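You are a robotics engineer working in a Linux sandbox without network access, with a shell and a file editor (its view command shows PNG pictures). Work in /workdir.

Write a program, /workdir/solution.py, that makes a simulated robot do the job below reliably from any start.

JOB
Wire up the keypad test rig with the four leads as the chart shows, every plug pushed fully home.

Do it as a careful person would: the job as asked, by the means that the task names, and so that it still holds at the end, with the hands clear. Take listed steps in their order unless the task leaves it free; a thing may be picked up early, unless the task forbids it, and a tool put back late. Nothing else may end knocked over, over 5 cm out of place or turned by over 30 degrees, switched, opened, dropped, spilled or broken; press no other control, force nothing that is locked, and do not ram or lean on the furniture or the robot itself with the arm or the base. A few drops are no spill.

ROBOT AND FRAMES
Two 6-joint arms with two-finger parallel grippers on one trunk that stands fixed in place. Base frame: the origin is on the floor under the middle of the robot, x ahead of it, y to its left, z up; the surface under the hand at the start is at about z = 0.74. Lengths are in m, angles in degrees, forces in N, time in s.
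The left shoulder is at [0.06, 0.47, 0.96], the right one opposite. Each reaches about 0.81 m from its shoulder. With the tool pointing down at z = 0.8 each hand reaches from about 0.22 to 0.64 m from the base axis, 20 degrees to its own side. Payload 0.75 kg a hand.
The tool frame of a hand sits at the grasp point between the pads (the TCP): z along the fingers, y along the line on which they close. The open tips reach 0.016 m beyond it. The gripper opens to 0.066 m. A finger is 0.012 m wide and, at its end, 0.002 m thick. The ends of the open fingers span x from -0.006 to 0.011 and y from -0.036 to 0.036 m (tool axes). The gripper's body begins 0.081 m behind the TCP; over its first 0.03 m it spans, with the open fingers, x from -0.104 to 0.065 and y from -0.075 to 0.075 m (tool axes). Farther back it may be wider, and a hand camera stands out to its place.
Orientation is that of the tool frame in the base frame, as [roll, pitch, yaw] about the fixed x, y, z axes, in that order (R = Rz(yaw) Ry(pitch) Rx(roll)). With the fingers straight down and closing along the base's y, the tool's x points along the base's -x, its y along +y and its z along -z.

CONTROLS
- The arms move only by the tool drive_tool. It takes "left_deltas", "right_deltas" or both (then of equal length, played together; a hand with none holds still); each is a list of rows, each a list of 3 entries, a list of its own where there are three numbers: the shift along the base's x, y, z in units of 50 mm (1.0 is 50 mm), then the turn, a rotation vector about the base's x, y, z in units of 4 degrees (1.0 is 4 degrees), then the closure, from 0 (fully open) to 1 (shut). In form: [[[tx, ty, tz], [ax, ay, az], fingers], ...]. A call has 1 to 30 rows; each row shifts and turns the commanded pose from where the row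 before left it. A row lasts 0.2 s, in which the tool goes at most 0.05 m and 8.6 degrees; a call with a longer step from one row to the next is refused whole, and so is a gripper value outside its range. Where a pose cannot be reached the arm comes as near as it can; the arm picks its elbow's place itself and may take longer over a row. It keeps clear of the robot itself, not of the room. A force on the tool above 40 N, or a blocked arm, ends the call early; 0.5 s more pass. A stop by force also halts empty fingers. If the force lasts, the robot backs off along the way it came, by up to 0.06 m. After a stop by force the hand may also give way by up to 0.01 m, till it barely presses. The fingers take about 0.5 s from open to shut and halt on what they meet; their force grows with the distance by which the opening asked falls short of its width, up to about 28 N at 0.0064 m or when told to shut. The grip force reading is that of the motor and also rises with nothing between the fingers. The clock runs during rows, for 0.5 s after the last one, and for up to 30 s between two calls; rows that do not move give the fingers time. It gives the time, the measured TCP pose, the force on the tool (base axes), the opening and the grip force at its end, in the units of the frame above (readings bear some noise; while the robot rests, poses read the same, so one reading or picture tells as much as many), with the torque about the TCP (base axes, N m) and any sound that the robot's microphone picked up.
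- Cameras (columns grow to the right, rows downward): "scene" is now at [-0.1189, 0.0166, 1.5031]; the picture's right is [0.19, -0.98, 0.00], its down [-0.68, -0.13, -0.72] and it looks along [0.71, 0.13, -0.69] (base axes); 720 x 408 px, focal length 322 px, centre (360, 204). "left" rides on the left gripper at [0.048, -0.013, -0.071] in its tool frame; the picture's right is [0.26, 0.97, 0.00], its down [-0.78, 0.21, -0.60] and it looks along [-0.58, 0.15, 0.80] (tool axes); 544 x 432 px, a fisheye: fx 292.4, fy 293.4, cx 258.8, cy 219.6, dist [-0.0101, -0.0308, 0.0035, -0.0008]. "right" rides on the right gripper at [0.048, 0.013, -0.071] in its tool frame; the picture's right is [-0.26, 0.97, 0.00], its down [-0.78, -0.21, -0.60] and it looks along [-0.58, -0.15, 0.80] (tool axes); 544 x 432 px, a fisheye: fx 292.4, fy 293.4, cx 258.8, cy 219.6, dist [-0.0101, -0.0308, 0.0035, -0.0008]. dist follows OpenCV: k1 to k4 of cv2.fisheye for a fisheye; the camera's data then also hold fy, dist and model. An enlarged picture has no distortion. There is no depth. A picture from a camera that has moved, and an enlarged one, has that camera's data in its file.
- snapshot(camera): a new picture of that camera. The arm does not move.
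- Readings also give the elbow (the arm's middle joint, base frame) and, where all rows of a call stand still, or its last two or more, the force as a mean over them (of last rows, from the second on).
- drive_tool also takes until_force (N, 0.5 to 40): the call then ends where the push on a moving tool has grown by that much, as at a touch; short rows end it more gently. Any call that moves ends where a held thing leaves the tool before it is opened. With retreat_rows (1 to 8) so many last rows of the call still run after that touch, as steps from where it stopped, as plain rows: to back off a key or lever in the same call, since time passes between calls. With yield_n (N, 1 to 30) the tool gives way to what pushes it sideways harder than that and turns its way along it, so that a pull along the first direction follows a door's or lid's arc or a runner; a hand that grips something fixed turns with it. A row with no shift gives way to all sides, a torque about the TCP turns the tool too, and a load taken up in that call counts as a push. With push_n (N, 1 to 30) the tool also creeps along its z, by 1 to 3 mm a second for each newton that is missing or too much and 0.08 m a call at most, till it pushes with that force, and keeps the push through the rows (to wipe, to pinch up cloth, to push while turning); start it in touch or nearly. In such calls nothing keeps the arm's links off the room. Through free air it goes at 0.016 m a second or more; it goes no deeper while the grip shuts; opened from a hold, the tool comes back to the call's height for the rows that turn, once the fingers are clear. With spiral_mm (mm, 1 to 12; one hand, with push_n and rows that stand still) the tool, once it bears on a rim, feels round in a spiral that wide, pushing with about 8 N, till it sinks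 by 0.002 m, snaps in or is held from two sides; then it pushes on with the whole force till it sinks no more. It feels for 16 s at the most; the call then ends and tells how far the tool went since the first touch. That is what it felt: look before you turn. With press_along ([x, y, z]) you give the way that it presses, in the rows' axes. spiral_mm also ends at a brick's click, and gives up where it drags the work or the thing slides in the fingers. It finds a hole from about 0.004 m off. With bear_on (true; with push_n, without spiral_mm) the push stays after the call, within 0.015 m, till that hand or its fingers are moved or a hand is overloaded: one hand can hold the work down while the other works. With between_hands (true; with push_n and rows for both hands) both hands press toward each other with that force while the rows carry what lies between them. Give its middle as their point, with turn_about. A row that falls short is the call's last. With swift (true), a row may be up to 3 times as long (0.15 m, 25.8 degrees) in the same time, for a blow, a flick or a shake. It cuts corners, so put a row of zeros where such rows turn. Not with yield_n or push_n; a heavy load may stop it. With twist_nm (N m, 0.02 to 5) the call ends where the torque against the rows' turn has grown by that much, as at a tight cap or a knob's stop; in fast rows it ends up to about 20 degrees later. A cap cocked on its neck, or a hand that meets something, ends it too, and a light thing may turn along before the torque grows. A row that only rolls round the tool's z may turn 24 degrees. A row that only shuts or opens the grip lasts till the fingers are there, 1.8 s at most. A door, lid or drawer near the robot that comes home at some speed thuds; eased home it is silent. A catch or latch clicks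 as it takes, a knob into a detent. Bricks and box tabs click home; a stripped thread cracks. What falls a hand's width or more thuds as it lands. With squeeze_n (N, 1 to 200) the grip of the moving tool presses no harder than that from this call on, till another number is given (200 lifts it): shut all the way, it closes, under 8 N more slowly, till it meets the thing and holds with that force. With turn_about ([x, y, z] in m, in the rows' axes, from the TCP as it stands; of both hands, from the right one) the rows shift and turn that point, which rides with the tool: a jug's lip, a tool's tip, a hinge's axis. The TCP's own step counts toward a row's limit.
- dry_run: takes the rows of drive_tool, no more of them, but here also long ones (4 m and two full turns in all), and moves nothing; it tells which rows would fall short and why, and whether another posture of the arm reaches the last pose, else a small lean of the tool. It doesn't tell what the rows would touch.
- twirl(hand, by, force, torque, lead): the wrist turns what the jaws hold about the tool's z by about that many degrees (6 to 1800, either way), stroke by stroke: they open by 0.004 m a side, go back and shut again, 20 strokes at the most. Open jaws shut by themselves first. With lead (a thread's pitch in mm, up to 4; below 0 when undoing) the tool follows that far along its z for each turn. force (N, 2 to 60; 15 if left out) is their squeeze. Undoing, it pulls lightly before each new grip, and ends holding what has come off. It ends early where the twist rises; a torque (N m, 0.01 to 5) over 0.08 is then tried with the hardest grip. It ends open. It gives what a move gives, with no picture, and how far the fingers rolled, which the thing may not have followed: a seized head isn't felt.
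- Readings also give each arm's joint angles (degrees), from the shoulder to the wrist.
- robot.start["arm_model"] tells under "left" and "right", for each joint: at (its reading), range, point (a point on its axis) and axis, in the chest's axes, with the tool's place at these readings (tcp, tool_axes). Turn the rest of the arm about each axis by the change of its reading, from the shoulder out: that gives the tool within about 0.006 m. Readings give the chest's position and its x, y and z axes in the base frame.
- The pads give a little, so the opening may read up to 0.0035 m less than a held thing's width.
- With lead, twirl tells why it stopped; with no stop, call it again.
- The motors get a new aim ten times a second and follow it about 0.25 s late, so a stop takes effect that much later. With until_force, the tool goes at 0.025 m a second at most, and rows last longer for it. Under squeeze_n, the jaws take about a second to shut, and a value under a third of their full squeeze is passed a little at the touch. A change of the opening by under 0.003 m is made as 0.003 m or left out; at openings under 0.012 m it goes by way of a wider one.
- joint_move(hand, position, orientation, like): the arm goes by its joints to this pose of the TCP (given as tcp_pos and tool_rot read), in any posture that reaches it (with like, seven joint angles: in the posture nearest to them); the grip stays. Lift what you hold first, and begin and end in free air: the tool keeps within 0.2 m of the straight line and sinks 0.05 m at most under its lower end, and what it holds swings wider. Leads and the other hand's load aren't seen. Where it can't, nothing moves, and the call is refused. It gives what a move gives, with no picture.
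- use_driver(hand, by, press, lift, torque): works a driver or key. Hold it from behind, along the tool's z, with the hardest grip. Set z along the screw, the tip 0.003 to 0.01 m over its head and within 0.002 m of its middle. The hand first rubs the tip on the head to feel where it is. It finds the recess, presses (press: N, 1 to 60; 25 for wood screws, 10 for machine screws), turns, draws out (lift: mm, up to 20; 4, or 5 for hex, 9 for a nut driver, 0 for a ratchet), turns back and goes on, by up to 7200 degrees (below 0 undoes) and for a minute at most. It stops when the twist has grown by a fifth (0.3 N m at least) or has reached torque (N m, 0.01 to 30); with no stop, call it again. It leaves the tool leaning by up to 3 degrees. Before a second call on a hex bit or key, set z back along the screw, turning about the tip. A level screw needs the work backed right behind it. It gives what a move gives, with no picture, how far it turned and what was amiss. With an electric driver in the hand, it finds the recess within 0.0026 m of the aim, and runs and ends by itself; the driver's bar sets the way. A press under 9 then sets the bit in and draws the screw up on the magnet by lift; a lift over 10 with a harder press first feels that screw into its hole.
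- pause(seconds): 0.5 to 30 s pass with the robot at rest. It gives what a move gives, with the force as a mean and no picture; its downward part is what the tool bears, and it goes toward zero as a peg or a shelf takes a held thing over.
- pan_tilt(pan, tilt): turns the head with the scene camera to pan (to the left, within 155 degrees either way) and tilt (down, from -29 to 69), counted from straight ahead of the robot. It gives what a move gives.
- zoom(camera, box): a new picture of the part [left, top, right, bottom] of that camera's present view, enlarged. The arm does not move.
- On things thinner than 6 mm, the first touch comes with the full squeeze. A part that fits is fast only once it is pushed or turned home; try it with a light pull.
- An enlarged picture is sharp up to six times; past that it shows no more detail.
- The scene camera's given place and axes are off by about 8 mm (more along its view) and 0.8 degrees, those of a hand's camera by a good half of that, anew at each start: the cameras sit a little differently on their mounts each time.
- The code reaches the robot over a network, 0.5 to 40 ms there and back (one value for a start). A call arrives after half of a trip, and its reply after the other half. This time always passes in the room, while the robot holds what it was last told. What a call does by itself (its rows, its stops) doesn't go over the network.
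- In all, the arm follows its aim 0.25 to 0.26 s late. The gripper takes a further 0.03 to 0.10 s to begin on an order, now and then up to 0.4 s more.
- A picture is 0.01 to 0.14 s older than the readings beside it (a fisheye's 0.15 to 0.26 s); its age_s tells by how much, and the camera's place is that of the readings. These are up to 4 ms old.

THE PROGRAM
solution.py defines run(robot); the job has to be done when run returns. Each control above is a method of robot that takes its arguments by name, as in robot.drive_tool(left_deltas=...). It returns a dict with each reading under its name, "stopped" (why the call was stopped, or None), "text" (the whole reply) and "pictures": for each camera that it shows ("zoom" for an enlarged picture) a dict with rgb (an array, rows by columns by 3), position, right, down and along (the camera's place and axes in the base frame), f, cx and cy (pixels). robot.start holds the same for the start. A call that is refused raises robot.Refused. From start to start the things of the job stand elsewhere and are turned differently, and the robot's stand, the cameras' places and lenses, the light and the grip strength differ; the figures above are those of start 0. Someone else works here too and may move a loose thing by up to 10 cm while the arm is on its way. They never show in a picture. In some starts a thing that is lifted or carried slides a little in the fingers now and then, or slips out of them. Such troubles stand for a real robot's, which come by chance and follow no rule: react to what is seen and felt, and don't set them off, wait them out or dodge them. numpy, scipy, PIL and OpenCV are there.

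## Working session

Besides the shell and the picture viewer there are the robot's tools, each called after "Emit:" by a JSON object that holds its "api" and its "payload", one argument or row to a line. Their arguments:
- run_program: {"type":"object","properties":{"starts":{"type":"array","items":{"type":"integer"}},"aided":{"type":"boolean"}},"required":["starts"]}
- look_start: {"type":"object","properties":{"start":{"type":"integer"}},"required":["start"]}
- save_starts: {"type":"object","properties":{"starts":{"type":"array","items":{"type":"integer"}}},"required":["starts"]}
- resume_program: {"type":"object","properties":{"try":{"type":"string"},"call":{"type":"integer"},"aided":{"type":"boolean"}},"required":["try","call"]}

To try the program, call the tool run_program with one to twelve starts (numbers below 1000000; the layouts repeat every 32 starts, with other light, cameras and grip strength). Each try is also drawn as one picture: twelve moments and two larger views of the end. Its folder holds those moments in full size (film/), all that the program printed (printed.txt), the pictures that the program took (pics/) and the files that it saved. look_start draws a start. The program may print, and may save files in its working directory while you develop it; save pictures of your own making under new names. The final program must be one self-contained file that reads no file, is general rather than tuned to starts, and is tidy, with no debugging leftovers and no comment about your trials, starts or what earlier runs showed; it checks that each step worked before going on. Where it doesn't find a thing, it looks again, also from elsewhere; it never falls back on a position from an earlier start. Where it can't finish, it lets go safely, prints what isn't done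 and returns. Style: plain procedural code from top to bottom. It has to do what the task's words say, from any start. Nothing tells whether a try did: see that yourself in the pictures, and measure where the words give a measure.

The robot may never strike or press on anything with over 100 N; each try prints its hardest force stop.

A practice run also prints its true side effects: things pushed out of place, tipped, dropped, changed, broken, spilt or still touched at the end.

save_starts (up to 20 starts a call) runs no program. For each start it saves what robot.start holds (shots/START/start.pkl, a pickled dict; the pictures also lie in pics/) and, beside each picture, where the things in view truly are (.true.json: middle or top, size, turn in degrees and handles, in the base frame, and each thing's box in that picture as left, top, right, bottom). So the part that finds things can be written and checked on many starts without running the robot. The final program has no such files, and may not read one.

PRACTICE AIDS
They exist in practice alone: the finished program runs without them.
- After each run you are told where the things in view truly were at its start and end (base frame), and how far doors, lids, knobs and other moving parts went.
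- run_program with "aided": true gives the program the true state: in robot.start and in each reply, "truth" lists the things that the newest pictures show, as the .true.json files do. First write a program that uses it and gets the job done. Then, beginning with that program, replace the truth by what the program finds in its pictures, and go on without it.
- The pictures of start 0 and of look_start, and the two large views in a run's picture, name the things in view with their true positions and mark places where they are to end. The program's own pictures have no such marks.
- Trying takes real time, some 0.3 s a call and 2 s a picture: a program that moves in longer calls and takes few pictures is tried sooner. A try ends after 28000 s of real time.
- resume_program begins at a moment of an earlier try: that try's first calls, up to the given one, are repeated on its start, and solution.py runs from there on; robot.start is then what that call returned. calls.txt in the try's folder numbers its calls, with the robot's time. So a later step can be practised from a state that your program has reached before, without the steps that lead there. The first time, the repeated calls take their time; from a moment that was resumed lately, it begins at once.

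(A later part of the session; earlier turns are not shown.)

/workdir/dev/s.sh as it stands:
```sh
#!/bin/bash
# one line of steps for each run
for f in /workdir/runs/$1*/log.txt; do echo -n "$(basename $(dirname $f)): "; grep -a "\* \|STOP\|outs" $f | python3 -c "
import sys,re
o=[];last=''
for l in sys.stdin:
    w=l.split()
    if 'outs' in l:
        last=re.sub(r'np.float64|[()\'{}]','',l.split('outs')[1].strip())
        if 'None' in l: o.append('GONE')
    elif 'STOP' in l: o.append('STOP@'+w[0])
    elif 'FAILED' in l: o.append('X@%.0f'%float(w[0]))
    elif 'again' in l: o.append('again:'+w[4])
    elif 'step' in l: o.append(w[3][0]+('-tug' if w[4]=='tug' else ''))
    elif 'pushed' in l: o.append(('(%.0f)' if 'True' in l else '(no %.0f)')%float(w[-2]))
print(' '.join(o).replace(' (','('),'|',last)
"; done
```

View /tmp/a.png

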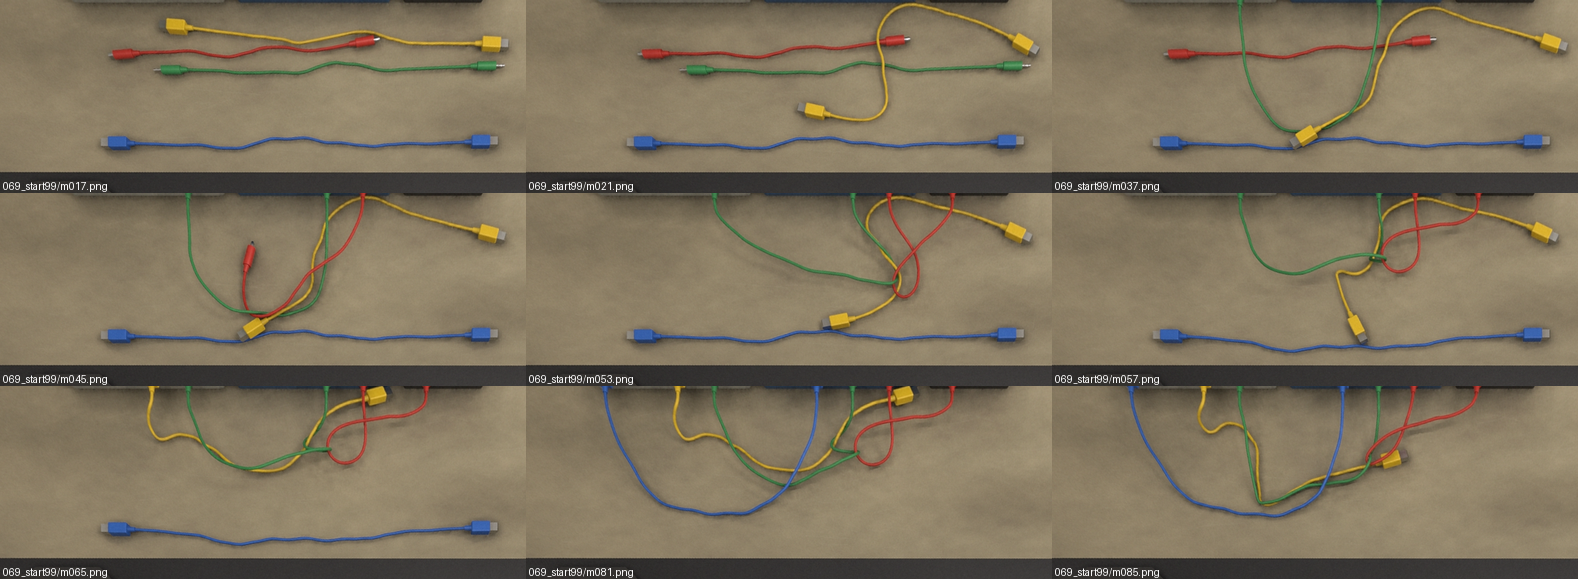

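Emit:
{"api": "run_program", "payload": {
  "starts": [160,161,162,163,165,172,175,164,173,174,167,171]
}}

```text
start 160: the program ran to its end; ended at 703 s after 523 calls; force stops 0; side effects: none; picture: runs/079_start160/film.png
truly, at the start (base frame, m): red lead middle [0.485, 0.048, 0.743]; red plug middle [0.476, 0.23, 0.746], turned 3.0 degrees; red plug middle [0.493, -0.133, 0.746], turned -177.0 degrees; yellow lead middle [0.424, 0.209, 0.743]; yellow plug middle [0.448, 0.446, 0.746], turned -6.0 degrees; yellow plug middle [0.4, -0.028, 0.746], turned 175.0 degrees; green lead middle [0.333, 0.155, 0.743]; green plug middle [0.329, 0.394, 0.746], turned 1.0 degrees; green plug middle [0.336, -0.084, 0.746], turned -179.0 degrees; blue lead middle [0.388, 0.122, 0.742]; blue plug middle [0.386, 0.396, 0.746], turned 0.0 degrees; blue plug middle [0.39, -0.151, 0.746], turned -179.0 degrees
truly, at the end (base frame, m): red lead middle [0.421, -0.04, 0.767]; red plug middle [0.511, -0.013, 0.785], turned -92.0 degrees; red plug middle [0.511, -0.104, 0.785], turned -90.0 degrees; yellow lead middle [0.392, 0.216, 0.761]; yellow plug middle [0.512, 0.289, 0.785], turned -90.0 degrees; yellow plug middle [0.512, 0.143, 0.785], turned -90.0 degrees; green lead middle [0.397, 0.148, 0.764]; green plug middle [0.513, 0.237, 0.785], turned -90.0 degrees; green plug middle [0.513, 0.039, 0.785], turned -89.0 degrees; blue lead middle [0.39, 0.247, 0.757]; blue plug middle [0.512, 0.394, 0.785], turned -91.0 degrees; blue plug middle [0.512, 0.091, 0.785], turned -90.0 degrees; top frame middle [0.46, -0.442, 0.761], turned -90.0 degrees; green membrane middle [0.46, -0.53, 0.757], turned -90.0 degrees; parts rest middle [0.46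, -0.53, 0.748], turned -90.0 degrees; blue dome sheet middle [0.46, -0.618, 0.759], turned -90.0 degrees

start 161: the program ran to its end; ended at 621 s after 460 calls; force stops 0; side effects: none; picture: runs/079_start161/film.png
truly, at the start (base frame, m): red lead middle [0.481, 0.034, 0.743]; red plug middle [0.464, 0.215, 0.746], turned 5.0 degrees; red plug middle [0.498, -0.147, 0.746], turned -175.0 degrees; yellow lead middle [0.432, 0.084, 0.743]; yellow plug middle [0.402, 0.321, 0.746], turned 7.0 degrees; yellow plug middle [0.463, -0.152, 0.746], turned -173.0 degrees; green lead middle [0.339, 0.101, 0.743]; green plug middle [0.332, 0.34, 0.746], turned 2.0 degrees; green plug middle [0.346, -0.138, 0.746], turned -178.0 degrees; blue lead middle [0.32, 0.206, 0.742]; blue plug middle [0.321, 0.48, 0.746], turned 0.0 degrees; blue plug middle [0.317, -0.067, 0.746], turned 180.0 degrees
truly, at the end (base frame, m): red lead middle [0.414, -0.047, 0.769]; red plug middle [0.51, -0.012, 0.785], turned -92.0 degrees; red plug middle [0.511, -0.104, 0.785], turned -90.0 degrees; yellow lead middle [0.39, 0.211, 0.762]; yellow plug middle [0.512, 0.289, 0.785], turned -90.0 degrees; yellow plug middle [0.512, 0.143, 0.785], turned -90.0 degrees; green lead middle [0.411, 0.172, 0.763]; green plug middle [0.513, 0.237, 0.785], turned -90.0 degrees; green plug middle [0.513, 0.04, 0.785], turned -92.0 degrees; blue lead middle [0.39, 0.243, 0.758]; blue plug middle [0.512, 0.393, 0.785], turned -90.0 degrees; blue plug middle [0.512, 0.091, 0.784], turned -90.0 degrees; top frame middle [0.46, -0.442, 0.761], turned -90.0 degrees; green membrane middle [0.46, -0.53, 0.757], turned -90.0 degrees; parts rest middle [0.46, -0.53, 0.748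], turned -90.0 degrees; blue dome sheet middle [0.46, -0.618, 0.759], turned -90.0 degrees

start 162: the program ran to its end; ended at 719 s after 520 calls; force stops 0; side effects: none; picture: runs/079_start162/film.png
truly, at the start (base frame, m): red lead middle [0.476, 0.123, 0.743]; red plug middle [0.455, 0.303, 0.746], turned 5.0 degrees; red plug middle [0.499, -0.057, 0.746], turned -173.0 degrees; yellow lead middle [0.463, 0.035, 0.744]; yellow plug middle [0.509, 0.269, 0.746], turned -9.0 degrees; yellow plug middle [0.435, -0.201, 0.746], turned 176.0 degrees; green lead middle [0.393, 0.116, 0.743]; green plug middle [0.355, 0.352, 0.746], turned 9.0 degrees; green plug middle [0.43, -0.12, 0.746], turned -171.0 degrees; blue lead middle [0.325, 0.058, 0.742]; blue plug middle [0.297, 0.33, 0.746], turned 6.0 degrees; blue plug middle [0.351, -0.214, 0.746], turned -174.0 degrees
truly, at the end (base frame, m): red lead middle [0.431, -0.082, 0.774]; red plug middle [0.51, -0.013, 0.784], turned -89.0 degrees; red plug middle [0.511, -0.104, 0.785], turned -92.0 degrees; yellow lead middle [0.393, 0.213, 0.761]; yellow plug middle [0.512, 0.289, 0.785], turned -90.0 degrees; yellow plug middle [0.512, 0.143, 0.785], turned -90.0 degrees; green lead middle [0.397, 0.147, 0.768]; green plug middle [0.513, 0.237, 0.785], turned 90.0 degrees; green plug middle [0.513, 0.039, 0.785], turned 90.0 degrees; blue lead middle [0.387, 0.243, 0.76]; blue plug middle [0.512, 0.393, 0.785], turned -90.0 degrees; blue plug middle [0.512, 0.091, 0.785], turned -89.0 degrees; top frame middle [0.46, -0.442, 0.761], turned -90.0 degrees; green membrane middle [0.46, -0.53, 0.757], turned -90.0 degrees; parts rest middle [0.46, -0.53, 0.748], turned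 -90.0 degrees; blue dome sheet middle [0.46, -0.618, 0.759], turned -90.0 degrees

start 163: the program ran to its end; ended at 675 s after 494 calls; force stops 0; side effects: none; picture: runs/079_start163/film.png
truly, at the start (base frame, m): red lead middle [0.402, 0.269, 0.743]; red plug middle [0.395, 0.45, 0.746], turned 5.0 degrees; red plug middle [0.414, 0.088, 0.746], turned -170.0 degrees; yellow lead middle [0.422, 0.134, 0.743]; yellow plug middle [0.436, 0.372, 0.746], turned -4.0 degrees; yellow plug middle [0.41, -0.104, 0.746], turned 177.0 degrees; green lead middle [0.375, 0.142, 0.743]; green plug middle [0.372, 0.381, 0.746], turned 1.0 degrees; green plug middle [0.378, -0.097, 0.746], turned -179.0 degrees; blue lead middle [0.262, 0.185, 0.742]; blue plug middle [0.261, 0.459, 0.746], turned 0.0 degrees; blue plug middle [0.263, -0.088, 0.746], turned -180.0 degrees; green membrane middle [0.41, -0.43, 0.757], turned -90.0 degrees; blue dome sheet middle [0.41, -0.518, 0.759], turned -90.0 degrees; parts rest middle [0.41, -0.43, 0.748], turned -90.0 degrees; top frame middle [0.41, -0.342, 0.761], turned -90.0 degrees
truly, at the end (base frame, m): red lead middle [0.39, 0.003, 0.771]; red plug middle [0.461, 0.087, 0.785], turned -90.0 degrees; red plug middle [0.461, -0.004, 0.785], turned -90.0 degrees; yellow lead middle [0.347, 0.346, 0.763]; yellow plug middle [0.462, 0.389, 0.784], turned -90.0 degrees; yellow plug middle [0.462, 0.244, 0.785], turned -92.0 degrees; green lead middle [0.346, 0.244, 0.76]; green plug middle [0.463, 0.337, 0.785], turned -90.0 degrees; green plug middle [0.463, 0.139, 0.785], turned -89.0 degrees; blue lead middle [0.339, 0.344, 0.761]; blue plug middle [0.462, 0.493, 0.785], turned -90.0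 degrees; blue plug middle [0.463, 0.191, 0.785], turned -90.0 degrees; top frame middle [0.41, -0.342, 0.761], turned -90.0 degrees; green membrane middle [0.41, -0.43, 0.757], turned -90.0 degrees; parts rest middle [0.41, -0.43, 0.748], turned -90.0 degrees; blue dome sheet middle [0.41, -0.518, 0.759], turned -90.0 degrees

start 165: the program ran to its end; ended at 670 s after 494 calls; force stops 0; side effects: none; picture: runs/079_start165/film.png
truly, at the start (base frame, m): red lead middle [0.416, 0.028, 0.743]; red plug middle [0.432, 0.209, 0.746], turned -5.0 degrees; red plug middle [0.401, -0.153, 0.746], turned 175.0 degrees; yellow lead middle [0.476, 0.072, 0.743]; yellow plug middle [0.49, 0.31, 0.746], turned -3.0 degrees; yellow plug middle [0.462, -0.166, 0.746], turned 177.0 degrees; green lead middle [0.364, 0.091, 0.743]; green plug middle [0.373, 0.33, 0.746], turned -2.0 degrees; green plug middle [0.356, -0.148, 0.746], turned 178.0 degrees; blue lead middle [0.281, 0.093, 0.742]; blue plug middle [0.264, 0.366, 0.746], turned 3.0 degrees; blue plug middle [0.297, -0.18, 0.746], turned -177.0 degrees
truly, at the end (base frame, m): red lead middle [0.416, -0.051, 0.765]; red plug middle [0.51, -0.012, 0.785], turned -93.0 degrees; red plug middle [0.511, -0.104, 0.785], turned -90.0 degrees; yellow lead middle [0.393, 0.199, 0.761]; yellow plug middle [0.512, 0.289, 0.785], turned -90.0 degrees; yellow plug middle [0.512, 0.143, 0.785], turned -90.0 degrees; green lead middle [0.405, 0.168, 0.762]; green plug middle [0.513, 0.237, 0.785], turned -90.0 degrees; green plug middle [0.513, 0.039, 0.785], turned -89.0 degrees; blue lead middle [0.388, 0.242, 0.761]; blue plug middle [0.512, 0.393, 0.785], turned -90.0 degrees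; blue plug middle [0.512, 0.091, 0.784], turned -90.0 degrees; top frame middle [0.46, -0.442, 0.761], turned -90.0 degrees; green membrane middle [0.46, -0.53, 0.757], turned -90.0 degrees; parts rest middle [0.46, -0.53, 0.748], turned -90.0 degrees; blue dome sheet middle [0.46, -0.618, 0.759], turned -90.0 degrees

start 172: the program ran to its end; ended at 681 s after 524 calls; force stops 0; side effects: none; picture: runs/079_start172/film.png
truly, at the start (base frame, m): red lead middle [0.415, -0.013, 0.743]; red plug middle [0.392, 0.167, 0.746], turned 13.0 degrees; red plug middle [0.415, -0.194, 0.746], turned 178.0 degrees; yellow lead middle [0.37, 0.017, 0.743]; yellow plug middle [0.389, 0.255, 0.746], turned -6.0 degrees; yellow plug middle [0.35, -0.221, 0.746], turned 175.0 degrees; green lead middle [0.443, 0.025, 0.743]; green plug middle [0.423, 0.263, 0.746], turned 6.0 degrees; green plug middle [0.463, -0.213, 0.746], turned -175.0 degrees; blue lead middle [0.332, 0.172, 0.742]; blue plug middle [0.376, 0.442, 0.746], turned -9.0 degrees; blue plug middle [0.287, -0.098, 0.746], turned 171.0 degrees
truly, at the end (base frame, m): red lead middle [0.416, -0.047, 0.77]; red plug middle [0.51, -0.012, 0.785], turned -94.0 degrees; red plug middle [0.511, -0.104, 0.785], turned -90.0 degrees; yellow lead middle [0.395, 0.238, 0.763]; yellow plug middle [0.512, 0.289, 0.785], turned -90.0 degrees; yellow plug middle [0.512, 0.143, 0.784], turned -90.0 degrees; green lead middle [0.397, 0.147, 0.759]; green plug middle [0.513, 0.237, 0.785], turned -90.0 degrees; green plug middle [0.513, 0.039, 0.785], turned -90.0 degrees; blue lead middle [0.394, 0.248, 0.758]; blue plug middle [0.512, 0.393, 0.785], turned -91.0 degrees; blue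 plug middle [0.512, 0.091, 0.785], turned -89.0 degrees; top frame middle [0.46, -0.442, 0.761], turned -90.0 degrees; green membrane middle [0.46, -0.53, 0.757], turned -90.0 degrees; parts rest middle [0.46, -0.53, 0.748], turned -90.0 degrees; blue dome sheet middle [0.46, -0.618, 0.759], turned -90.0 degrees

start 175: the program ran to its end; ended at 669 s after 509 calls; force stops 0; side effects: none; picture: runs/079_start175/film.png
truly, at the start (base frame, m): red lead middle [0.491, 0.059, 0.743]; red plug middle [0.503, 0.24, 0.746], turned -7.0 degrees; red plug middle [0.495, -0.123, 0.746], turned -176.0 degrees; yellow lead middle [0.385, 0.192, 0.743]; yellow plug middle [0.37, 0.43, 0.746], turned 3.0 degrees; yellow plug middle [0.399, -0.046, 0.746], turned -177.0 degrees; green lead middle [0.447, 0.074, 0.743]; green plug middle [0.484, 0.31, 0.746], turned -8.0 degrees; green plug middle [0.411, -0.162, 0.746], turned 171.0 degrees; blue lead middle [0.342, 0.228, 0.742]; blue plug middle [0.35, 0.501, 0.746], turned -2.0 degrees; blue plug middle [0.333, -0.046, 0.746], turned 178.0 degrees
truly, at the end (base frame, m): red lead middle [0.415, -0.052, 0.766]; red plug middle [0.51, -0.011, 0.785], turned -94.0 degrees; red plug middle [0.511, -0.104, 0.785], turned -92.0 degrees; yellow lead middle [0.393, 0.22, 0.763]; yellow plug middle [0.512, 0.289, 0.785], turned -90.0 degrees; yellow plug middle [0.512, 0.143, 0.785], turned -90.0 degrees; green lead middle [0.4, 0.155, 0.759]; green plug middle [0.513, 0.237, 0.785], turned -90.0 degrees; green plug middle [0.513, 0.039, 0.785], turned -90.0 degrees; blue lead middle [0.391, 0.244, 0.758]; blue plug middle [0.513, 0.393, 0.785], turned -90.0 degrees; blue plug middle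 [0.512, 0.091, 0.785], turned -90.0 degrees; top frame middle [0.46, -0.442, 0.761], turned -90.0 degrees; green membrane middle [0.46, -0.53, 0.757], turned -90.0 degrees; parts rest middle [0.46, -0.53, 0.748], turned -90.0 degrees; blue dome sheet middle [0.46, -0.618, 0.759], turned -90.0 degrees

start 164: the program ran to its end; ended at 754 s after 563 calls; force stops 1, the hardest at 40 N; side effects: none; picture: runs/079_start164/film.png
truly, at the start (base frame, m): red lead middle [0.444, 0.131, 0.744]; red plug middle [0.458, 0.312, 0.746], turned -1.0 degrees; red plug middle [0.419, -0.049, 0.746], turned 171.0 degrees; yellow lead middle [0.388, 0.039, 0.743]; yellow plug middle [0.4, 0.278, 0.746], turned -3.0 degrees; yellow plug middle [0.376, -0.199, 0.746], turned 177.0 degrees; green lead middle [0.351, 0.119, 0.743]; green plug middle [0.363, 0.357, 0.746], turned -3.0 degrees; green plug middle [0.339, -0.12, 0.746], turned 177.0 degrees; blue lead middle [0.423, 0.137, 0.742]; blue plug middle [0.402, 0.409, 0.746], turned 9.0 degrees; blue plug middle [0.477, -0.127, 0.746], turned -166.0 degrees; wiring chart middle [0.809, 0.15, 0.99], turned -90.0 degrees
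truly, at the end (base frame, m): red lead middle [0.473, 0.035, 0.782]; red plug middle [0.51, -0.053, 0.785], turned -92.0 degrees; red plug middle [0.511, 0.037, 0.785], turned 90.0 degrees; yellow lead middle [0.398, 0.246, 0.761]; yellow plug middle [0.512, 0.339, 0.785], turned -90.0 degrees; yellow plug middle [0.512, 0.193, 0.785], turned -90.0 degrees; green lead middle [0.395, 0.194, 0.762]; green plug middle [0.513, 0.287, 0.785], turned -90.0 degrees; green plug middle [0.513, 0.089, 0.785], turned -89.0 degrees; blue lead middle [0.39, 0.289, 0.758]; blue plug middle [0.512, 0.443, 0.785], turned -90.0 degrees; blue plug middle [0.512, 0.141, 0.785], turned -90.0 degrees; top frame middle [0.46, -0.392, 0.761], turned -90.0 degrees; green membrane middle [0.46, -0.48, 0.757], turned -90.0 degrees; parts rest middle [0.46, -0.48, 0.748], turned -90.0 degrees; blue dome sheet middle [0.46, -0.568, 0.759], turned -90.0 degrees

start 173: the program ran to its end; ended at 701 s after 531 calls; force stops 0; side effects: none; picture: runs/079_start173/film.png
truly, at the start (base frame, m): red lead middle [0.419, 0.175, 0.743]; red plug middle [0.425, 0.357, 0.746], turned -2.0 degrees; red plug middle [0.413, -0.006, 0.746], turned 178.0 degrees; yellow lead middle [0.329, 0.189, 0.743]; yellow plug middle [0.322, 0.426, 0.746], turned 3.0 degrees; yellow plug middle [0.345, -0.047, 0.747], turned -168.0 degrees; green lead middle [0.38, 0.179, 0.743]; green plug middle [0.376, 0.418, 0.746], turned 1.0 degrees; green plug middle [0.384, -0.06, 0.746], turned -179.0 degrees; blue lead middle [0.343, 0.072, 0.742]; blue plug middle [0.361, 0.344, 0.746], turned -1.0 degrees; blue plug middle [0.318, -0.2, 0.746], turned 175.0 degrees; wiring chart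 middle [0.763, 0.103, 0.99], turned -91.0 degrees
truly, at the end (base frame, m): red lead middle [0.367, -0.046, 0.77]; red plug middle [0.46, -0.103, 0.785], turned -93.0 degrees; red plug middle [0.461, -0.013, 0.785], turned -94.0 degrees; yellow lead middle [0.342, 0.209, 0.759]; yellow plug middle [0.462, 0.289, 0.785], turned -90.0 degrees; yellow plug middle [0.462, 0.143, 0.785], turned -90.0 degrees; green lead middle [0.379, 0.193, 0.76]; green plug middle [0.463, 0.237, 0.784], turned -90.0 degrees; green plug middle [0.463, 0.039, 0.785], turned -90.0 degrees; blue lead middle [0.346, 0.252, 0.757]; blue plug middle [0.462, 0.393, 0.785], turned -91.0 degrees; blue plug middle [0.462, 0.091, 0.784], turned -90.0 degrees; top frame middle [0.41, -0.442, 0.761], turned -90.0 degrees; green membrane middle [0.41, -0.53, 0.757], turned -90.0 degrees; parts rest middle [0.41, -0.53, 0.748], turned -90.0 degrees; blue dome sheet middle [0.41, -0.618, 0.759], turned -90.0 degrees

start 174: the program ran to its end; ended at 709 s after 522 calls; force stops 0; side effects: none; picture: runs/079_start174/film.png
truly, at the start (base frame, m): red lead middle [0.405, 0.157, 0.744]; red plug middle [0.393, 0.337, 0.746], turned 8.0 degrees; red plug middle [0.383, -0.022, 0.746], turned 170.0 degrees; yellow lead middle [0.402, 0.087, 0.743]; yellow plug middle [0.361, 0.32, 0.746], turned 5.0 degrees; yellow plug middle [0.444, -0.146, 0.746], turned -170.0 degrees; green lead middle [0.341, 0.271, 0.743]; green plug middle [0.363, 0.509, 0.746], turned -5.0 degrees; green plug middle [0.324, 0.033, 0.746], turned 175.0 degrees; blue lead middle [0.239, 0.213, 0.742]; blue plug middle [0.225, 0.486, 0.746], turned 3.0 degrees; blue plug middle [0.253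, -0.061, 0.746], turned -177.0 degrees
truly, at the end (base frame, m): red lead middle [0.364, 0.046, 0.769]; red plug middle [0.461, 0.087, 0.786], turned -89.0 degrees; red plug middle [0.461, -0.004, 0.785], turned 90.0 degrees; yellow lead middle [0.343, 0.3, 0.763]; yellow plug middle [0.462, 0.389, 0.785], turned -90.0 degrees; yellow plug middle [0.462, 0.243, 0.785], turned -90.0 degrees; green lead middle [0.357, 0.269, 0.763]; green plug middle [0.463, 0.337, 0.785], turned -90.0 degrees; green plug middle [0.463, 0.139, 0.785], turned -88.0 degrees; blue lead middle [0.338, 0.344, 0.761]; blue plug middle [0.462, 0.493, 0.785], turned -90.0 degrees; blue plug middle [0.462, 0.191, 0.785], turned -90.0 degrees; top frame middle [0.41, -0.342, 0.761], turned -90.0 degrees; green membrane middle [0.41, -0.43, 0.757], turned -90.0 degrees; parts rest middle [0.41, -0.43, 0.748], turned -90.0 degrees; blue dome sheet middle [0.41, -0.518, 0.759], turned -90.0 degrees

start 167: the program ran to its end; ended at 837 s after 585 calls; force stops 0; side effects: none; picture: runs/079_start167/film.png
truly, at the start (base frame, m): red lead middle [0.426, 0.088, 0.745]; red plug middle [0.406, 0.268, 0.746], turned 14.0 degrees; red plug middle [0.408, -0.09, 0.746], turned 166.0 degrees; yellow lead middle [0.394, 0.12, 0.743]; yellow plug middle [0.435, 0.354, 0.746], turned -5.0 degrees; yellow plug middle [0.365, -0.115, 0.746], turned 179.0 degrees; green lead middle [0.34, 0.111, 0.743]; green plug middle [0.385, 0.346, 0.746], turned -11.0 degrees; green plug middle [0.295, -0.124, 0.746], turned 169.0 degrees; blue lead middle [0.279, 0.27, 0.742]; blue plug middle [0.282, 0.544, 0.746], turned -1.0 degrees; blue plug middle [0.276, -0.003,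 0.746], turned 179.0 degrees; top frame middle [0.41, -0.392, 0.761], turned -90.0 degrees; wiring chart middle [0.762, 0.147, 0.99], turned -91.0 degrees
truly, at the end (base frame, m): red lead middle [0.366, -0.009, 0.766]; red plug middle [0.461, 0.037, 0.785], turned -90.0 degrees; red plug middle [0.461, -0.054, 0.784], turned -55.0 degrees; yellow lead middle [0.341, 0.271, 0.762]; yellow plug middle [0.463, 0.339, 0.785], turned -90.0 degrees; yellow plug middle [0.462, 0.193, 0.785], turned -90.0 degrees; green lead middle [0.346, 0.191, 0.76]; green plug middle [0.463, 0.287, 0.785], turned -90.0 degrees; green plug middle [0.463, 0.089, 0.785], turned -89.0 degrees; blue lead middle [0.34, 0.289, 0.759]; blue plug middle [0.462, 0.443, 0.784], turned -90.0 degrees; blue plug middle [0.462, 0.141, 0.785], turned -89.0 degrees; top frame middle [0.41, -0.392, 0.761], turned -90.0 degrees; green membrane middle [0.41, -0.48, 0.757], turned -90.0 degrees; parts rest middle [0.41, -0.48, 0.748], turned -90.0 degrees; blue dome sheet middle [0.41, -0.568, 0.759], turned -90.0 degrees

start 171: the program ran to its end; ended at 674 s after 493 calls; force stops 0; side effects: none; picture: runs/079_start171/film.png
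truly, at the start (base frame, m): red lead middle [0.431, 0.061, 0.743]; red plug middle [0.419, 0.242, 0.746], turned 4.0 degrees; red plug middle [0.443, -0.12, 0.746], turned -176.0 degrees; yellow lead middle [0.353, 0.029, 0.743]; yellow plug middle [0.36, 0.268, 0.746], turned -2.0 degrees; yellow plug middle [0.346, -0.209, 0.746], turned 178.0 degrees; green lead middle [0.312, 0.136, 0.743]; green plug middle [0.306, 0.373, 0.746], turned -5.0 degrees; green plug middle [0.339, -0.101, 0.746], turned -176.0 degrees; blue lead middle [0.281, 0.036, 0.742]; blue plug middle [0.274, 0.31, 0.746], turned 2.0 degrees; blue plug middle [0.292, -0.238, 0.746], turned -178.0 degrees; wiring chart middle [0.759, 0.1, 0.99], turned -90.0 degrees
truly, at the end (base frame, m): red lead middle [0.366, -0.05, 0.767]; red plug middle [0.46, -0.103, 0.785], turned -93.0 degrees; red plug middle [0.46, -0.012, 0.785], turned -92.0 degrees; yellow lead middle [0.345, 0.195, 0.761]; yellow plug middle [0.462, 0.289, 0.785], turned -90.0 degrees; yellow plug middle [0.462, 0.143, 0.785], turned -90.0 degrees; green lead middle [0.351, 0.165, 0.762]; green plug middle [0.463, 0.237, 0.785], turned -90.0 degrees; green plug middle [0.463, 0.039, 0.785], turned -89.0 degrees; blue lead middle [0.339, 0.243, 0.76]; blue plug middle [0.462, 0.393, 0.785], turned -90.0 degrees; blue plug middle [0.463, 0.091, 0.785], turned -90.0 degrees; top frame middle [0.41, -0.442, 0.761], turned -90.0 degrees; green membrane middle [0.41, -0.53, 0.757], turned -90.0 degrees; parts rest middle [0.41, -0.53, 0.748], turned -90.0 degrees; blue dome sheet middle [0.41, -0.618, 0.759], turned -90.0 degrees
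```

```bash
cd /workdir/dev; ./s.sh 079
```

```text
079_start160: r-tug r(14) r(10) y(6) y-tug y(10) b(9) b-tug b(5) g(7) g(10) | LAMP: -0.3, 5 V: -0.3, C: 0.3, ROWS: 0.5, A: 0.6, COLS: 0.6, TRIG: -0.4, START: -0.1
079_start161: r-tug r(14) r(10) y(7) y(7) g(7) g(11) b(8) b(9) | LAMP: 0.4, 5 V: -0.1, C: 0.1, ROWS: 0.3, TRIG: -0.4, START: -0.2, A: 0.2, COLS: 0.7
079_start162: r-tug X@89 r(14) y-tug r-tug r(10) y(6) y(7) g(7) g(10) b(8) b(7) | LAMP: 0.4, 5 V: -0.4, C: 0.2, ROWS: 0.0, TRIG: -0.6, START: -0.4, A: 0.2, COLS: 0.5
079_start163: r(12) r(12) y-tug y(12) y(8) g(9) g(12) b(10) b(8) again:C(no 9) | LAMP: -0.3, 5 V: -0.5, C: 0.9, ROWS: 0.5, TRIG: -0.3, START: -0.0, A: 0.3, COLS: 0.4
079_start164: r STOP@112.0(17) r(11) b(8) b-tug again:LAMP STOP@349.1 b-tug b(7) y(6) y(7) g-tug g(7) g(7) | 5 V: 0.3, LAMP: -0.2, A: 0.2, COLS: 0.4, C: 0.4, ROWS: 0.3, TRIG: -0.4, START: 0.1
079_start165: r(10) r(11) y-tug y(8) y(8) g(8) g-tug g(9) b(8) b(9) | 5 V: -0.3, LAMP: -0.0, C: 0.2, ROWS: 0.2, TRIG: -0.5, START: -0.1, A: 0.0, COLS: 0.6
079_start167: r-tug r(12) r-tug r(10) y-tug g(9) y(7) y(7) g-tug g-tug g(8) b(8) b(7) | LAMP: -0.4, 5 V: -0.2, TRIG: -0.6, C: 0.3, ROWS: 0.1, START: -0.1, A: 0.6, COLS: 0.1
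079_start171: r(14) r(12) y(8) y-tug y(7) g(7) g(9) b(8) b-tug b(8) | 5 V: 0.0, LAMP: -0.4, C: 0.3, ROWS: -0.1, TRIG: -0.6, START: -0.1, A: 0.3, COLS: 0.1
079_start172: r(11) r STOP@176.9 STOP@201.2(19) STOP@239.4 g(7) g(9) b(8) b(11) y(7) y-tug y(8) | 5 V: -0.4, LAMP: 0.1, TRIG: -0.3, START: -0.0, A: 0.6, COLS: 0.6, C: 0.6, ROWS: 0.5
079_start173: r(14) r(11) g(8) g(7) b(9) b-tug b X@470 y(9) y(8) b(8) again:TRIG(no 10) | 5 V: 0.2, LAMP: -0.2, TRIG: -0.2, START: -0.0, A: 0.4, C: 0.4, ROWS: 0.4, COLS: 0.8
079_start174: r(12) r(12) y(9) y X@296 y-tug y(6) g(8) g(8) b-tug b(10) b(7) | LAMP: -0.5, 5 V: -0.4, C: 0.3, ROWS: 0.0, TRIG: -0.5, START: -0.2, A: 0.5, COLS: 0.3
079_start175: r-tug STOP@79.1 r-tug r(12) r(13) g(10) g(10) b(7) b(9) y(8) y-tug y(7) | 5 V: -0.3, LAMP: 0.4, TRIG: -0.3, START: -0.0, A: 0.0, COLS: 0.5, C: 0.3, ROWS: 0.2
```

```bash
cd /workdir/dev; awk '$1>150 && $1<250' ../runs/079_start172/log.txt | cut -c1-170 | grep -v "plug red\|socket"; echo;  awk '$1>300 && $1<365' ../runs/079_start164/log.txt | cut -c1-170
```

```text
 151.0    at [-30.07  -0.69  -0.25]
 152.1    at [-24.67   0.6    0.11]
 153.3    at [-21.36  -0.14  -0.8 ]
 153.3    held [-1.64  0.03 -2.55] mm [-0.    0.11  0.17] deg
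 153.3    miss [-21.41   0.01  -0.47] [-31.41 -77.94  -0.55] mm [-30.02  -0.35  -0.23] deg TRUE None
 154.5    at [-14.9    0.56   0.32]
 155.7    at [-12.81  -2.09   0.13]
 156.8    at [-8.99  0.21  0.17]
 156.8    held [-1.72 -0.04 -2.42] mm [-0.   -0.23  0.02] deg
 156.8    miss [-8.91  0.72  0.6 ] [-18.91 -77.23   0.44] mm [-29.99  -0.82  -0.19] deg TRUE None
 156.8    lined call 129
 157.6    push [-6.93  0.55 -0.07] 0.00 [-9.3 10.1  2.5] [ -0.58  26.58 -29.92] []
 158.4    push [-4.52  0.37  0.55] 0.17 [-10.1   9.6   2.4] [ -0.53  26.61 -30.02] []
 159.1    push [-1.53 -0.18 -0.15] 0.20 [-10.8  10.    3.2] [ -0.63  26.61 -30.01] []
 159.8    push [-0.37 -0.9  -0.01] 0.04 [-13.2  12.7   4.6] [ -0.62  26.47 -29.94] []
 160.6    push [ 0.29 -1.27 -0.28] 0.46 [-14.1  12.5   5.8] [ -0.72  26.34 -29.86] []
 161.3    push [ 0.76 -1.25 -0.17] 1.05 [-13.9  11.8   3.6] [ -0.67  26.18 -29.7 ] []
 162.1    push [ 1.48 -1.32 -0.08] 1.69 [-3.6  0.3  4.2] [ -0.82  26.34 -29.86] []
 162.8    push [ 1.79 -1.31 -0.26] 2.25 [-4.9  1.3  4.1] [ -0.77  26.37 -29.95] []
 163.5    push [ 1.74 -1.5  -0.36] 2.94 [-6.6  0.9  2.6] [ -1.18  26.38 -29.93] []
 164.3    push [ 1.95 -1.59 -0.44] 3.75 [-3.4 -2.5  3.6] [ -1.13  26.4  -30.03] []
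 165.0    push [ 1.75 -1.59 -0.44] 4.75 [-4.9 -1.3  3.6] [ -1.13  26.4  -30.03] []
 165.9    push [ 2.77 -1.3  -0.41] 5.75 [-1.5 -5.   1.7] [ -1.14  26.89 -30.13] []
 166.7    push [ 2.71 -1.69 -0.53] 6.75 [-13.2   4.2   1.6] [ -1.44  26.82 -30.23] []
 167.4    push [ 2.85 -1.54 -0.46] 7.75 [-2.8 -5.4 -0.8] [ -1.5   27.01 -30.09] []
 168.2    push [ 2.94 -1.69 -0.56] 8.75 [-9.1 -0.4 -0.8] [ -1.6   27.02 -30.09] []
 168.9    push [ 2.92 -1.93 -0.58] 9.75 [-5.  -7.3 -1.3] [ -1.6   26.93 -30.2 ] []
 169.6    push [ 3.7  -1.79 -0.8 ] 10.75 [-3.  -8.5 -2.6] [ -1.66  27.32 -30.32] []
 170.3    push [ 3.77 -1.98 -0.85] 11.75 [-6.9 -7.7 -2.2] [ -2.12  27.44 -30.27] []
 171.3    push [ 3.83 -2.13 -0.92] 12.75 [-8.5 -3.8 -1.8] [ -2.07  27.24 -30.41] []
 172.0    push [ 3.93 -2.13 -0.85] 13.75 [-10.6  -5.8  -1.8] [ -2.42  27.45 -30.26] []
 172.9    push [ 4.04 -2.22 -0.93] 14.75 [ -4.  -10.6  -1.6] [ -2.38  27.47 -30.35] []
 173.6    push [ 4.13 -2.45 -1.08] 15.75 [ -6.  -12.   -4.2] [ -2.58  27.53 -30.52] []
 174.3    push [ 4.17 -2.54 -1.1 ] 16.75 [ -2.8 -14.6  -3.1] [ -2.81  27.86 -30.83] []
 175.1    push [ 4.28 -2.39 -1.1 ] 17.75 [-13.6  -7.   -5.9] [ -2.71  27.86 -30.84] []
 175.8    push [ 4.17 -2.52 -1.13] 18.75 [ -3.4 -17.7  -5.5] [ -3.02  28.   -30.89] []
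 176.9  STOP stopped in row 1 (left hand): the arm was blocked; the commanded pose is now the measured 
 176.9    push [ 4.38 -1.13 -0.4 ] 19.75 [-8.9  9.6  1.5] [ -3.12  28.09 -30.77] ['stops so far: 1']
 177.7    push [ 4.26 -1.13 -0.35] 0.00 [-9.3  8.3  1.3] [ -3.06  27.98 -30.8 ] ['stops so far: 1']
 178.7    push [ 4.13 -1.35 -0.32] 0.83 [-7.2  6.8  2.3] [ -3.06  27.84 -30.73] ['stops so far: 1']
 179.4    push [ 4.22 -1.5  -0.42] 1.66 [-11.7   9.6   2.8] [ -3.16  27.84 -30.73] ['stops so far: 1']
 180.2    push [ 4.22 -1.56 -0.34] 2.42 [-14.2  12.4   2.6] [ -3.1   27.81 -30.64] ['stops so far: 1']
 180.9    push [ 4.01 -1.51 -0.31] 3.21 [-5.8  2.8  2. ] [ -2.85  27.61 -30.79] ['stops so far: 1']
 183.3    push [ 4.24 -2.05 -0.63] 5.21 [-3.5 -2.7  0.9] [ -3.17  27.95 -31.09] ['stops so far: 1']
 185.6    push [ 4.28 -2.18 -0.79] 7.21 [-12.7   3.1  -1.4] [ -3.44  28.29 -31.01] ['stops so far: 1']
 187.9    push [ 4.41 -2.3  -1.  ] 9.21 [-11.4   1.6  -0.7] [ -3.5   28.46 -31.16] ['stops so far: 1']
 190.3    push [ 4.24 -2.63 -1.  ] 11.21 [-4.1 -9.3 -3.1] [ -3.86  28.41 -31.35] ['stops so far: 1']
 192.8    push [ 4.33 -2.89 -0.77] 13.21 [-13.4  -1.   -1.8] [ -4.06  28.5  -31.23] ['stops so far: 1']
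 195.3    push [ 5.05 -2.91 -1.25] 15.21 [-11.1  -6.   -4.7] [ -4.37  29.18 -31.46] ['stops so far: 1']
 197.6    push [ 5.03 -2.96 -0.94] 17.21 [-9.7 -9.7 -4. ] [ -4.47  29.18 -31.45] ['stops so far: 1']
 200.0    push [ 5.25 -2.82 -0.73] 19.21 [-11.2  -9.5  -7.6] [ -4.59  29.38 -31.69] ['stops so far: 1']
 201.2  STOP stopped in row 4 (left hand): the arm was blocked; the commanded pose is now the measured 
 201.2    push [ 5.01 -1.76  0.26] 21.21 [-7.6  9.7  2.7] [ -5.28  29.2  -31.41] ['stops so far: 2']
 210.4    at [-46.05  -0.43   1.73]
 211.7    at [-42.47  -2.18   6.56]
 211.7    held [-2.27 -0.18 -2.79] mm [-0.    0.6  -0.79] deg
 211.7    miss [-43.37  -3.96   5.62] [-53.37 -81.74   5.57] mm [-30.27  -0.16  -1.19] deg TRUE None
 213.3    at [-29.19  -0.72   7.37]
 214.7    at [-25.09  -0.73   0.83]
 215.8    at [-19.4   -0.09  -0.71]
 215.8    held [-2.47 -0.21 -2.69] mm [-0.    0.79 -0.68] deg
 215.8    miss [-19.35   0.47  -0.12] [-29.35 -77.52  -0.05] mm [-30.03   0.47   0.05] deg TRUE None
 217.1    at [-16.45  -1.63  -0.22]
 218.2    at [-12.04  -0.57  -0.37]
 219.3    at [-10.35  -0.33  -0.42]
 219.3    held [-2.51 -0.23 -2.66] mm [-0.    0.58 -0.73] deg
 219.3    miss [-10.28   0.36  -0.33] [-20.28 -77.65  -0.3 ] mm [-30.03   0.27   0.11] deg TRUE None
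 219.3    lined call 185
 220.2    push [-8.08  1.16  1.17] 0.00 [-10.6   9.2   3.3] [  1.11  25.85 -30.03] ['stops so far: 2']
 220.9    push [-4.86  1.67  0.72] 0.10 [-9.9  9.4  2.7] [  1.05  25.96 -30.01] ['stops so far: 2']
 221.7    push [-2.2  -0.05 -1.35] -0.14 [-10.8   8.9   2.7] [  1.06  25.83 -29.94] ['stops so far: 2']
 222.4    push [-0.6  -0.65 -0.55] -0.19 [-11.8  10.6   4.5] [  1.06  25.83 -29.94] ['stops so far: 2']
 223.1    push [-0.24 -0.76 -0.39] 0.10 [-11.2  10.6   3.7] [  0.91  25.72 -29.95] ['stops so far: 2']
 223.9    push [ 0.24 -0.92 -0.56] 0.78 [-13.   11.3   3.1] [  1.01  25.58 -29.88] ['stops so far: 2']
 224.6    push [ 0.49 -0.81 -0.44] 1.42 [-8.7  8.1  2.1] [  0.8   25.9  -29.72] ['stops so far: 2']
 225.3    push [ 0.77 -0.98 -0.51] 2.13 [-13.8  11.1   2.3] [  0.9   25.76 -29.65] ['stops so far: 2']
 226.1    push [ 1.16 -1.27 -0.59] 2.84 [-13.5   9.4   4.9] [  0.75  25.79 -29.74] ['stops so far: 2']
 226.8    push [ 1.36 -1.37 -0.59] 3.51 [-15.1  11.    2.6] [  0.75  25.79 -29.74] ['stops so far: 2']
 227.6    push [ 1.42 -1.51 -0.69] 4.51 [-13.9   7.8   1.7] [  0.45  25.8  -29.72] ['stops so far: 2']
 228.3    push [ 1.65 -1.41 -0.52] 5.51 [-7.4  1.7  0.1] [  0.29  26.   -29.58] ['stops so far: 2']
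 229.0    push [ 2.21 -1.31 -0.69] 6.51 [-2.6 -6.9 -1.8] [  0.34  26.2  -29.94] ['stops so far: 2']
 229.8    push [ 2.48 -1.54 -0.72] 7.51 [-2.  -7.3 -1.8] [ -0.17  26.35 -29.98] ['stops so far: 2']
 230.5    push [ 3.1  -1.87 -0.75] 8.51 [-8.5 -0.9 -2. ] [ -0.27  26.49 -30.05] ['stops so far: 2']
 231.3    push [ 3.08 -2.11 -0.77] 9.51 [-12.5   1.1  -1. ] [ -0.27  26.4  -30.16] ['stops so far: 2']
 232.1    push [ 3.63 -1.75 -0.68] 10.51 [-3.5 -7.6 -1.9] [ -0.28  26.63 -30.12] ['stops so far: 2']
 232.9    push [ 3.74 -1.74 -0.56] 11.51 [-6.7 -6.4 -3.1] [ -0.23  26.65 -30.22] ['stops so far: 2']
 233.7    push [ 3.93 -1.84 -0.64] 12.51 [-16.5   1.4  -1.6] [ -0.53  26.74 -30.09] ['stops so far: 2']
 234.4    push [ 3.92 -1.94 -0.66] 13.51 [-7.6 -6.8 -1.8] [ -0.43  26.65 -30.21] ['stops so far: 2']
 235.1    push [ 3.87 -2.14 -0.7 ] 14.51 [-9.2 -6.8 -4.1] [ -0.58  26.55 -30.22] ['stops so far: 2']
 235.9    push [ 4.32 -1.87 -0.64] 15.51 [ -6.8 -11.   -4. ] [ -0.48  26.68 -30.3 ] ['stops so far: 2']
 236.6    push [ 4.74 -1.77 -0.49] 16.51 [-10.5  -7.   -4. ] [ -0.53  26.79 -30.27] ['stops so far: 2']
 237.3    push [ 4.73 -1.96 -0.45] 17.51 [-10.   -9.7  -4.5] [ -0.79  26.91 -30.24] ['stops so far: 2']
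 238.2    push [ 7.75 -1.21  0.67] 18.51 [ -0.8 -16.7  -7.7] [ -1.02  27.51 -30.69] ['heard: snap']
 238.2  * pushed LAMP True left old [ 7.75 -1.21  0.67] 18.51 0
 239.4  STOP stopped in row 4 (left hand): the arm was blocked; the commanded pose is now the measured 
 247.0  outs {'5 V': np.float64(-0.4), 'LAMP': np.float64(0.0)}
 247.0 #036 survey call 217
 247.0    options green [(array([-104.57,  210.27]), 95), (array([ -61.7 , -290.99]), -82)] 0 [(0.8, 'l-connect'), (11.0, 'l-tug')]
 247.0    options yellow [(array([-135.77,  201.1 ]), 90), (array([-174.78, -297.94]), -90)] 3 [(3.6, 'l-connect'), (10.5, 'l-tug')]
 247.0    options blue [(array([-147.53,  389.54]), 80), (array([-240.5 , -175.19]), -99)] 0 [(0.0, 'l-connect'), (5.0, 'l-connect')]
 247.0  * step green connect left 0.76 [-104.57  210.27] [ 0. 26.  0.] TRIG [-221.42  417.22]

 301.0    pull 85.48 [-20.64  67.68   8.7 ] [-72.65  22.66   0.53] [ 15.2 -12.8  -2. ]
 302.4    carried 0.0031
 304.3    touch 5.40 [-98.16 -47.28 -16.73] [ 5.2 -2.9  6. ]
 306.2    touch 3.70 [-97.26 -47.48 -20.43] [ 3.2 -0.4  7.4]
 308.1    touch 1.60 [-96.76 -47.18 -22.03] [ 3.3 -0.2  7.4]
 310.0    touch 1.40 [-96.46 -47.08 -23.43] [ 2.6 -1.2  7.5]
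 317.8  outs {'5 V': np.float64(0.2), 'LAMP': np.float64(2.1), 'A': np.float64(0.2)}
 317.8  * step again LAMP 2.12
 325.6 #045 plug red 0.87 roll 0
 327.2 #046 plug red 0.87 roll 0
 328.8 #047 plug red 0.87 roll 0
 330.0 #048 plug red 0.88 roll 0
 335.9    push [ 7.98  0.   -0.  ] 0.00 [-13.2  14.3   3.7] [  0.06  25.98 -10.2 ] ['stops so far: 1']
 336.6    push [ 8.04 -0.01 -0.11] 0.87 [-16.4  15.8   5.8] [  0.24  25.76 -10.12] ['stops so far: 1']
 337.4    push [ 8.06 -0.02 -0.06] 1.75 [-15.   13.6   5.6] [  0.16  25.86 -10.03] ['stops so far: 1']
 338.1    push [ 8.06 -0.08 -0.07] 2.65 [-17.2  14.9   4.7] [ 0.21 25.85 -9.94] ['stops so far: 1']
 338.8    push [ 8.06 -0.08 -0.07] 3.55 [-12.7   8.8   4.6] [ 0.21 25.85 -9.94] ['stops so far: 1']
 339.5    push [ 8.26 -0.17 -0.07] 4.55 [-11.3   6.4   5.1] [  0.26  25.86 -10.03] ['stops so far: 1']
 340.2    push [ 8.38 -0.18 -0.02] 5.55 [-12.5   6.8   4.7] [ 0.19 25.95 -9.93] ['stops so far: 1']
 341.0    push [ 8.38 -0.33 -0.02] 6.55 [-18.6  11.7   5.1] [ 0.09 25.96 -9.93] ['stops so far: 1']
 341.7    push [ 8.67 -0.45 -0.12] 7.55 [-17.8  10.3   4.6] [-0.16 25.95 -9.85] ['stops so far: 1']
 342.4    push [10.54 -0.56  0.15] 8.55 [-15.3   6.9   4.3] [ -0.14  26.28 -10.09] ['stops so far: 1']
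 343.1    push [10.61 -0.68  0.1 ] 9.55 [-22.6  14.2   4.9] [ -0.38  26.17 -10.02] ['stops so far: 1']
 343.8    push [10.69 -0.65  0.03] 10.55 [-23.9  12.9   6.4] [-0.18 26.06 -9.85] ['stops so far: 1']
 344.6    push [10.7  -0.62  0.04] 11.55 [-21.7  10.9   5.8] [  0.13  26.06 -10.01] ['stops so far: 1']
 345.3    push [10.8  -0.72  0.04] 12.55 [-28.7  17.2   6.3] [  0.13  26.06 -10.01] ['stops so far: 1']
 346.0    push [10.79 -0.85  0.03] 13.55 [-29.   15.4   4.9] [-0.18 26.06 -9.85] ['stops so far: 1']
 346.8    push [10.78 -0.81 -0.11] 14.55 [-19.2   5.1   7.1] [  0.2   25.97 -10.11] ['stops so far: 1']
 347.5    push [10.9  -0.88 -0.06] 15.55 [-31.6  18.2   6.8] [-0.02 26.06 -9.93] ['stops so far: 1']
 348.2    push [10.89 -1.03 -0.06] 16.55 [-32.7  16.9   7.2] [-0.12 26.06 -9.93] ['stops so far: 1']
 349.1  STOP stopped in row 1 (left hand): the force on the tool passed its limit at 40 N (the readings
 349.1    push [10.8  -0.19  0.13] 17.55 [-3.2  2.9  0.9] [ 0.12 26.05 -9.84] ['stops so far: 2, the hardest at 40 N']
 356.9  outs {'5 V': np.float64(0.2), 'LAMP': np.float64(-0.1), 'A': np.float64(0.2)}
 356.9 #049 survey call 285
 356.9    options green [(array([-162.98,  255.32]), 87), (array([-187.5 , -247.76]), -90)] 0 [(2.4, 'l-connect'), (6.1, 'l-connect')]
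 356.9    options yellow [(array([-124.68,  175.06]), 88), (array([-149.63, -326.28]), -90)] 0 [(0.4, 'l-connect'), (10.1, 'l-tug')]
 356.9    options blue [(array([-67.55, -99.66]), -57)] 0 [(28.2, 'l-connect'), (7.0, 'l-tug')]
 356.9  * step blue tug left 7.00 [-124.87  -20.3 ] [ 0. 22.  0.] 0.02 [-140.42   61.29]
 364.3 #050   cable 25
```

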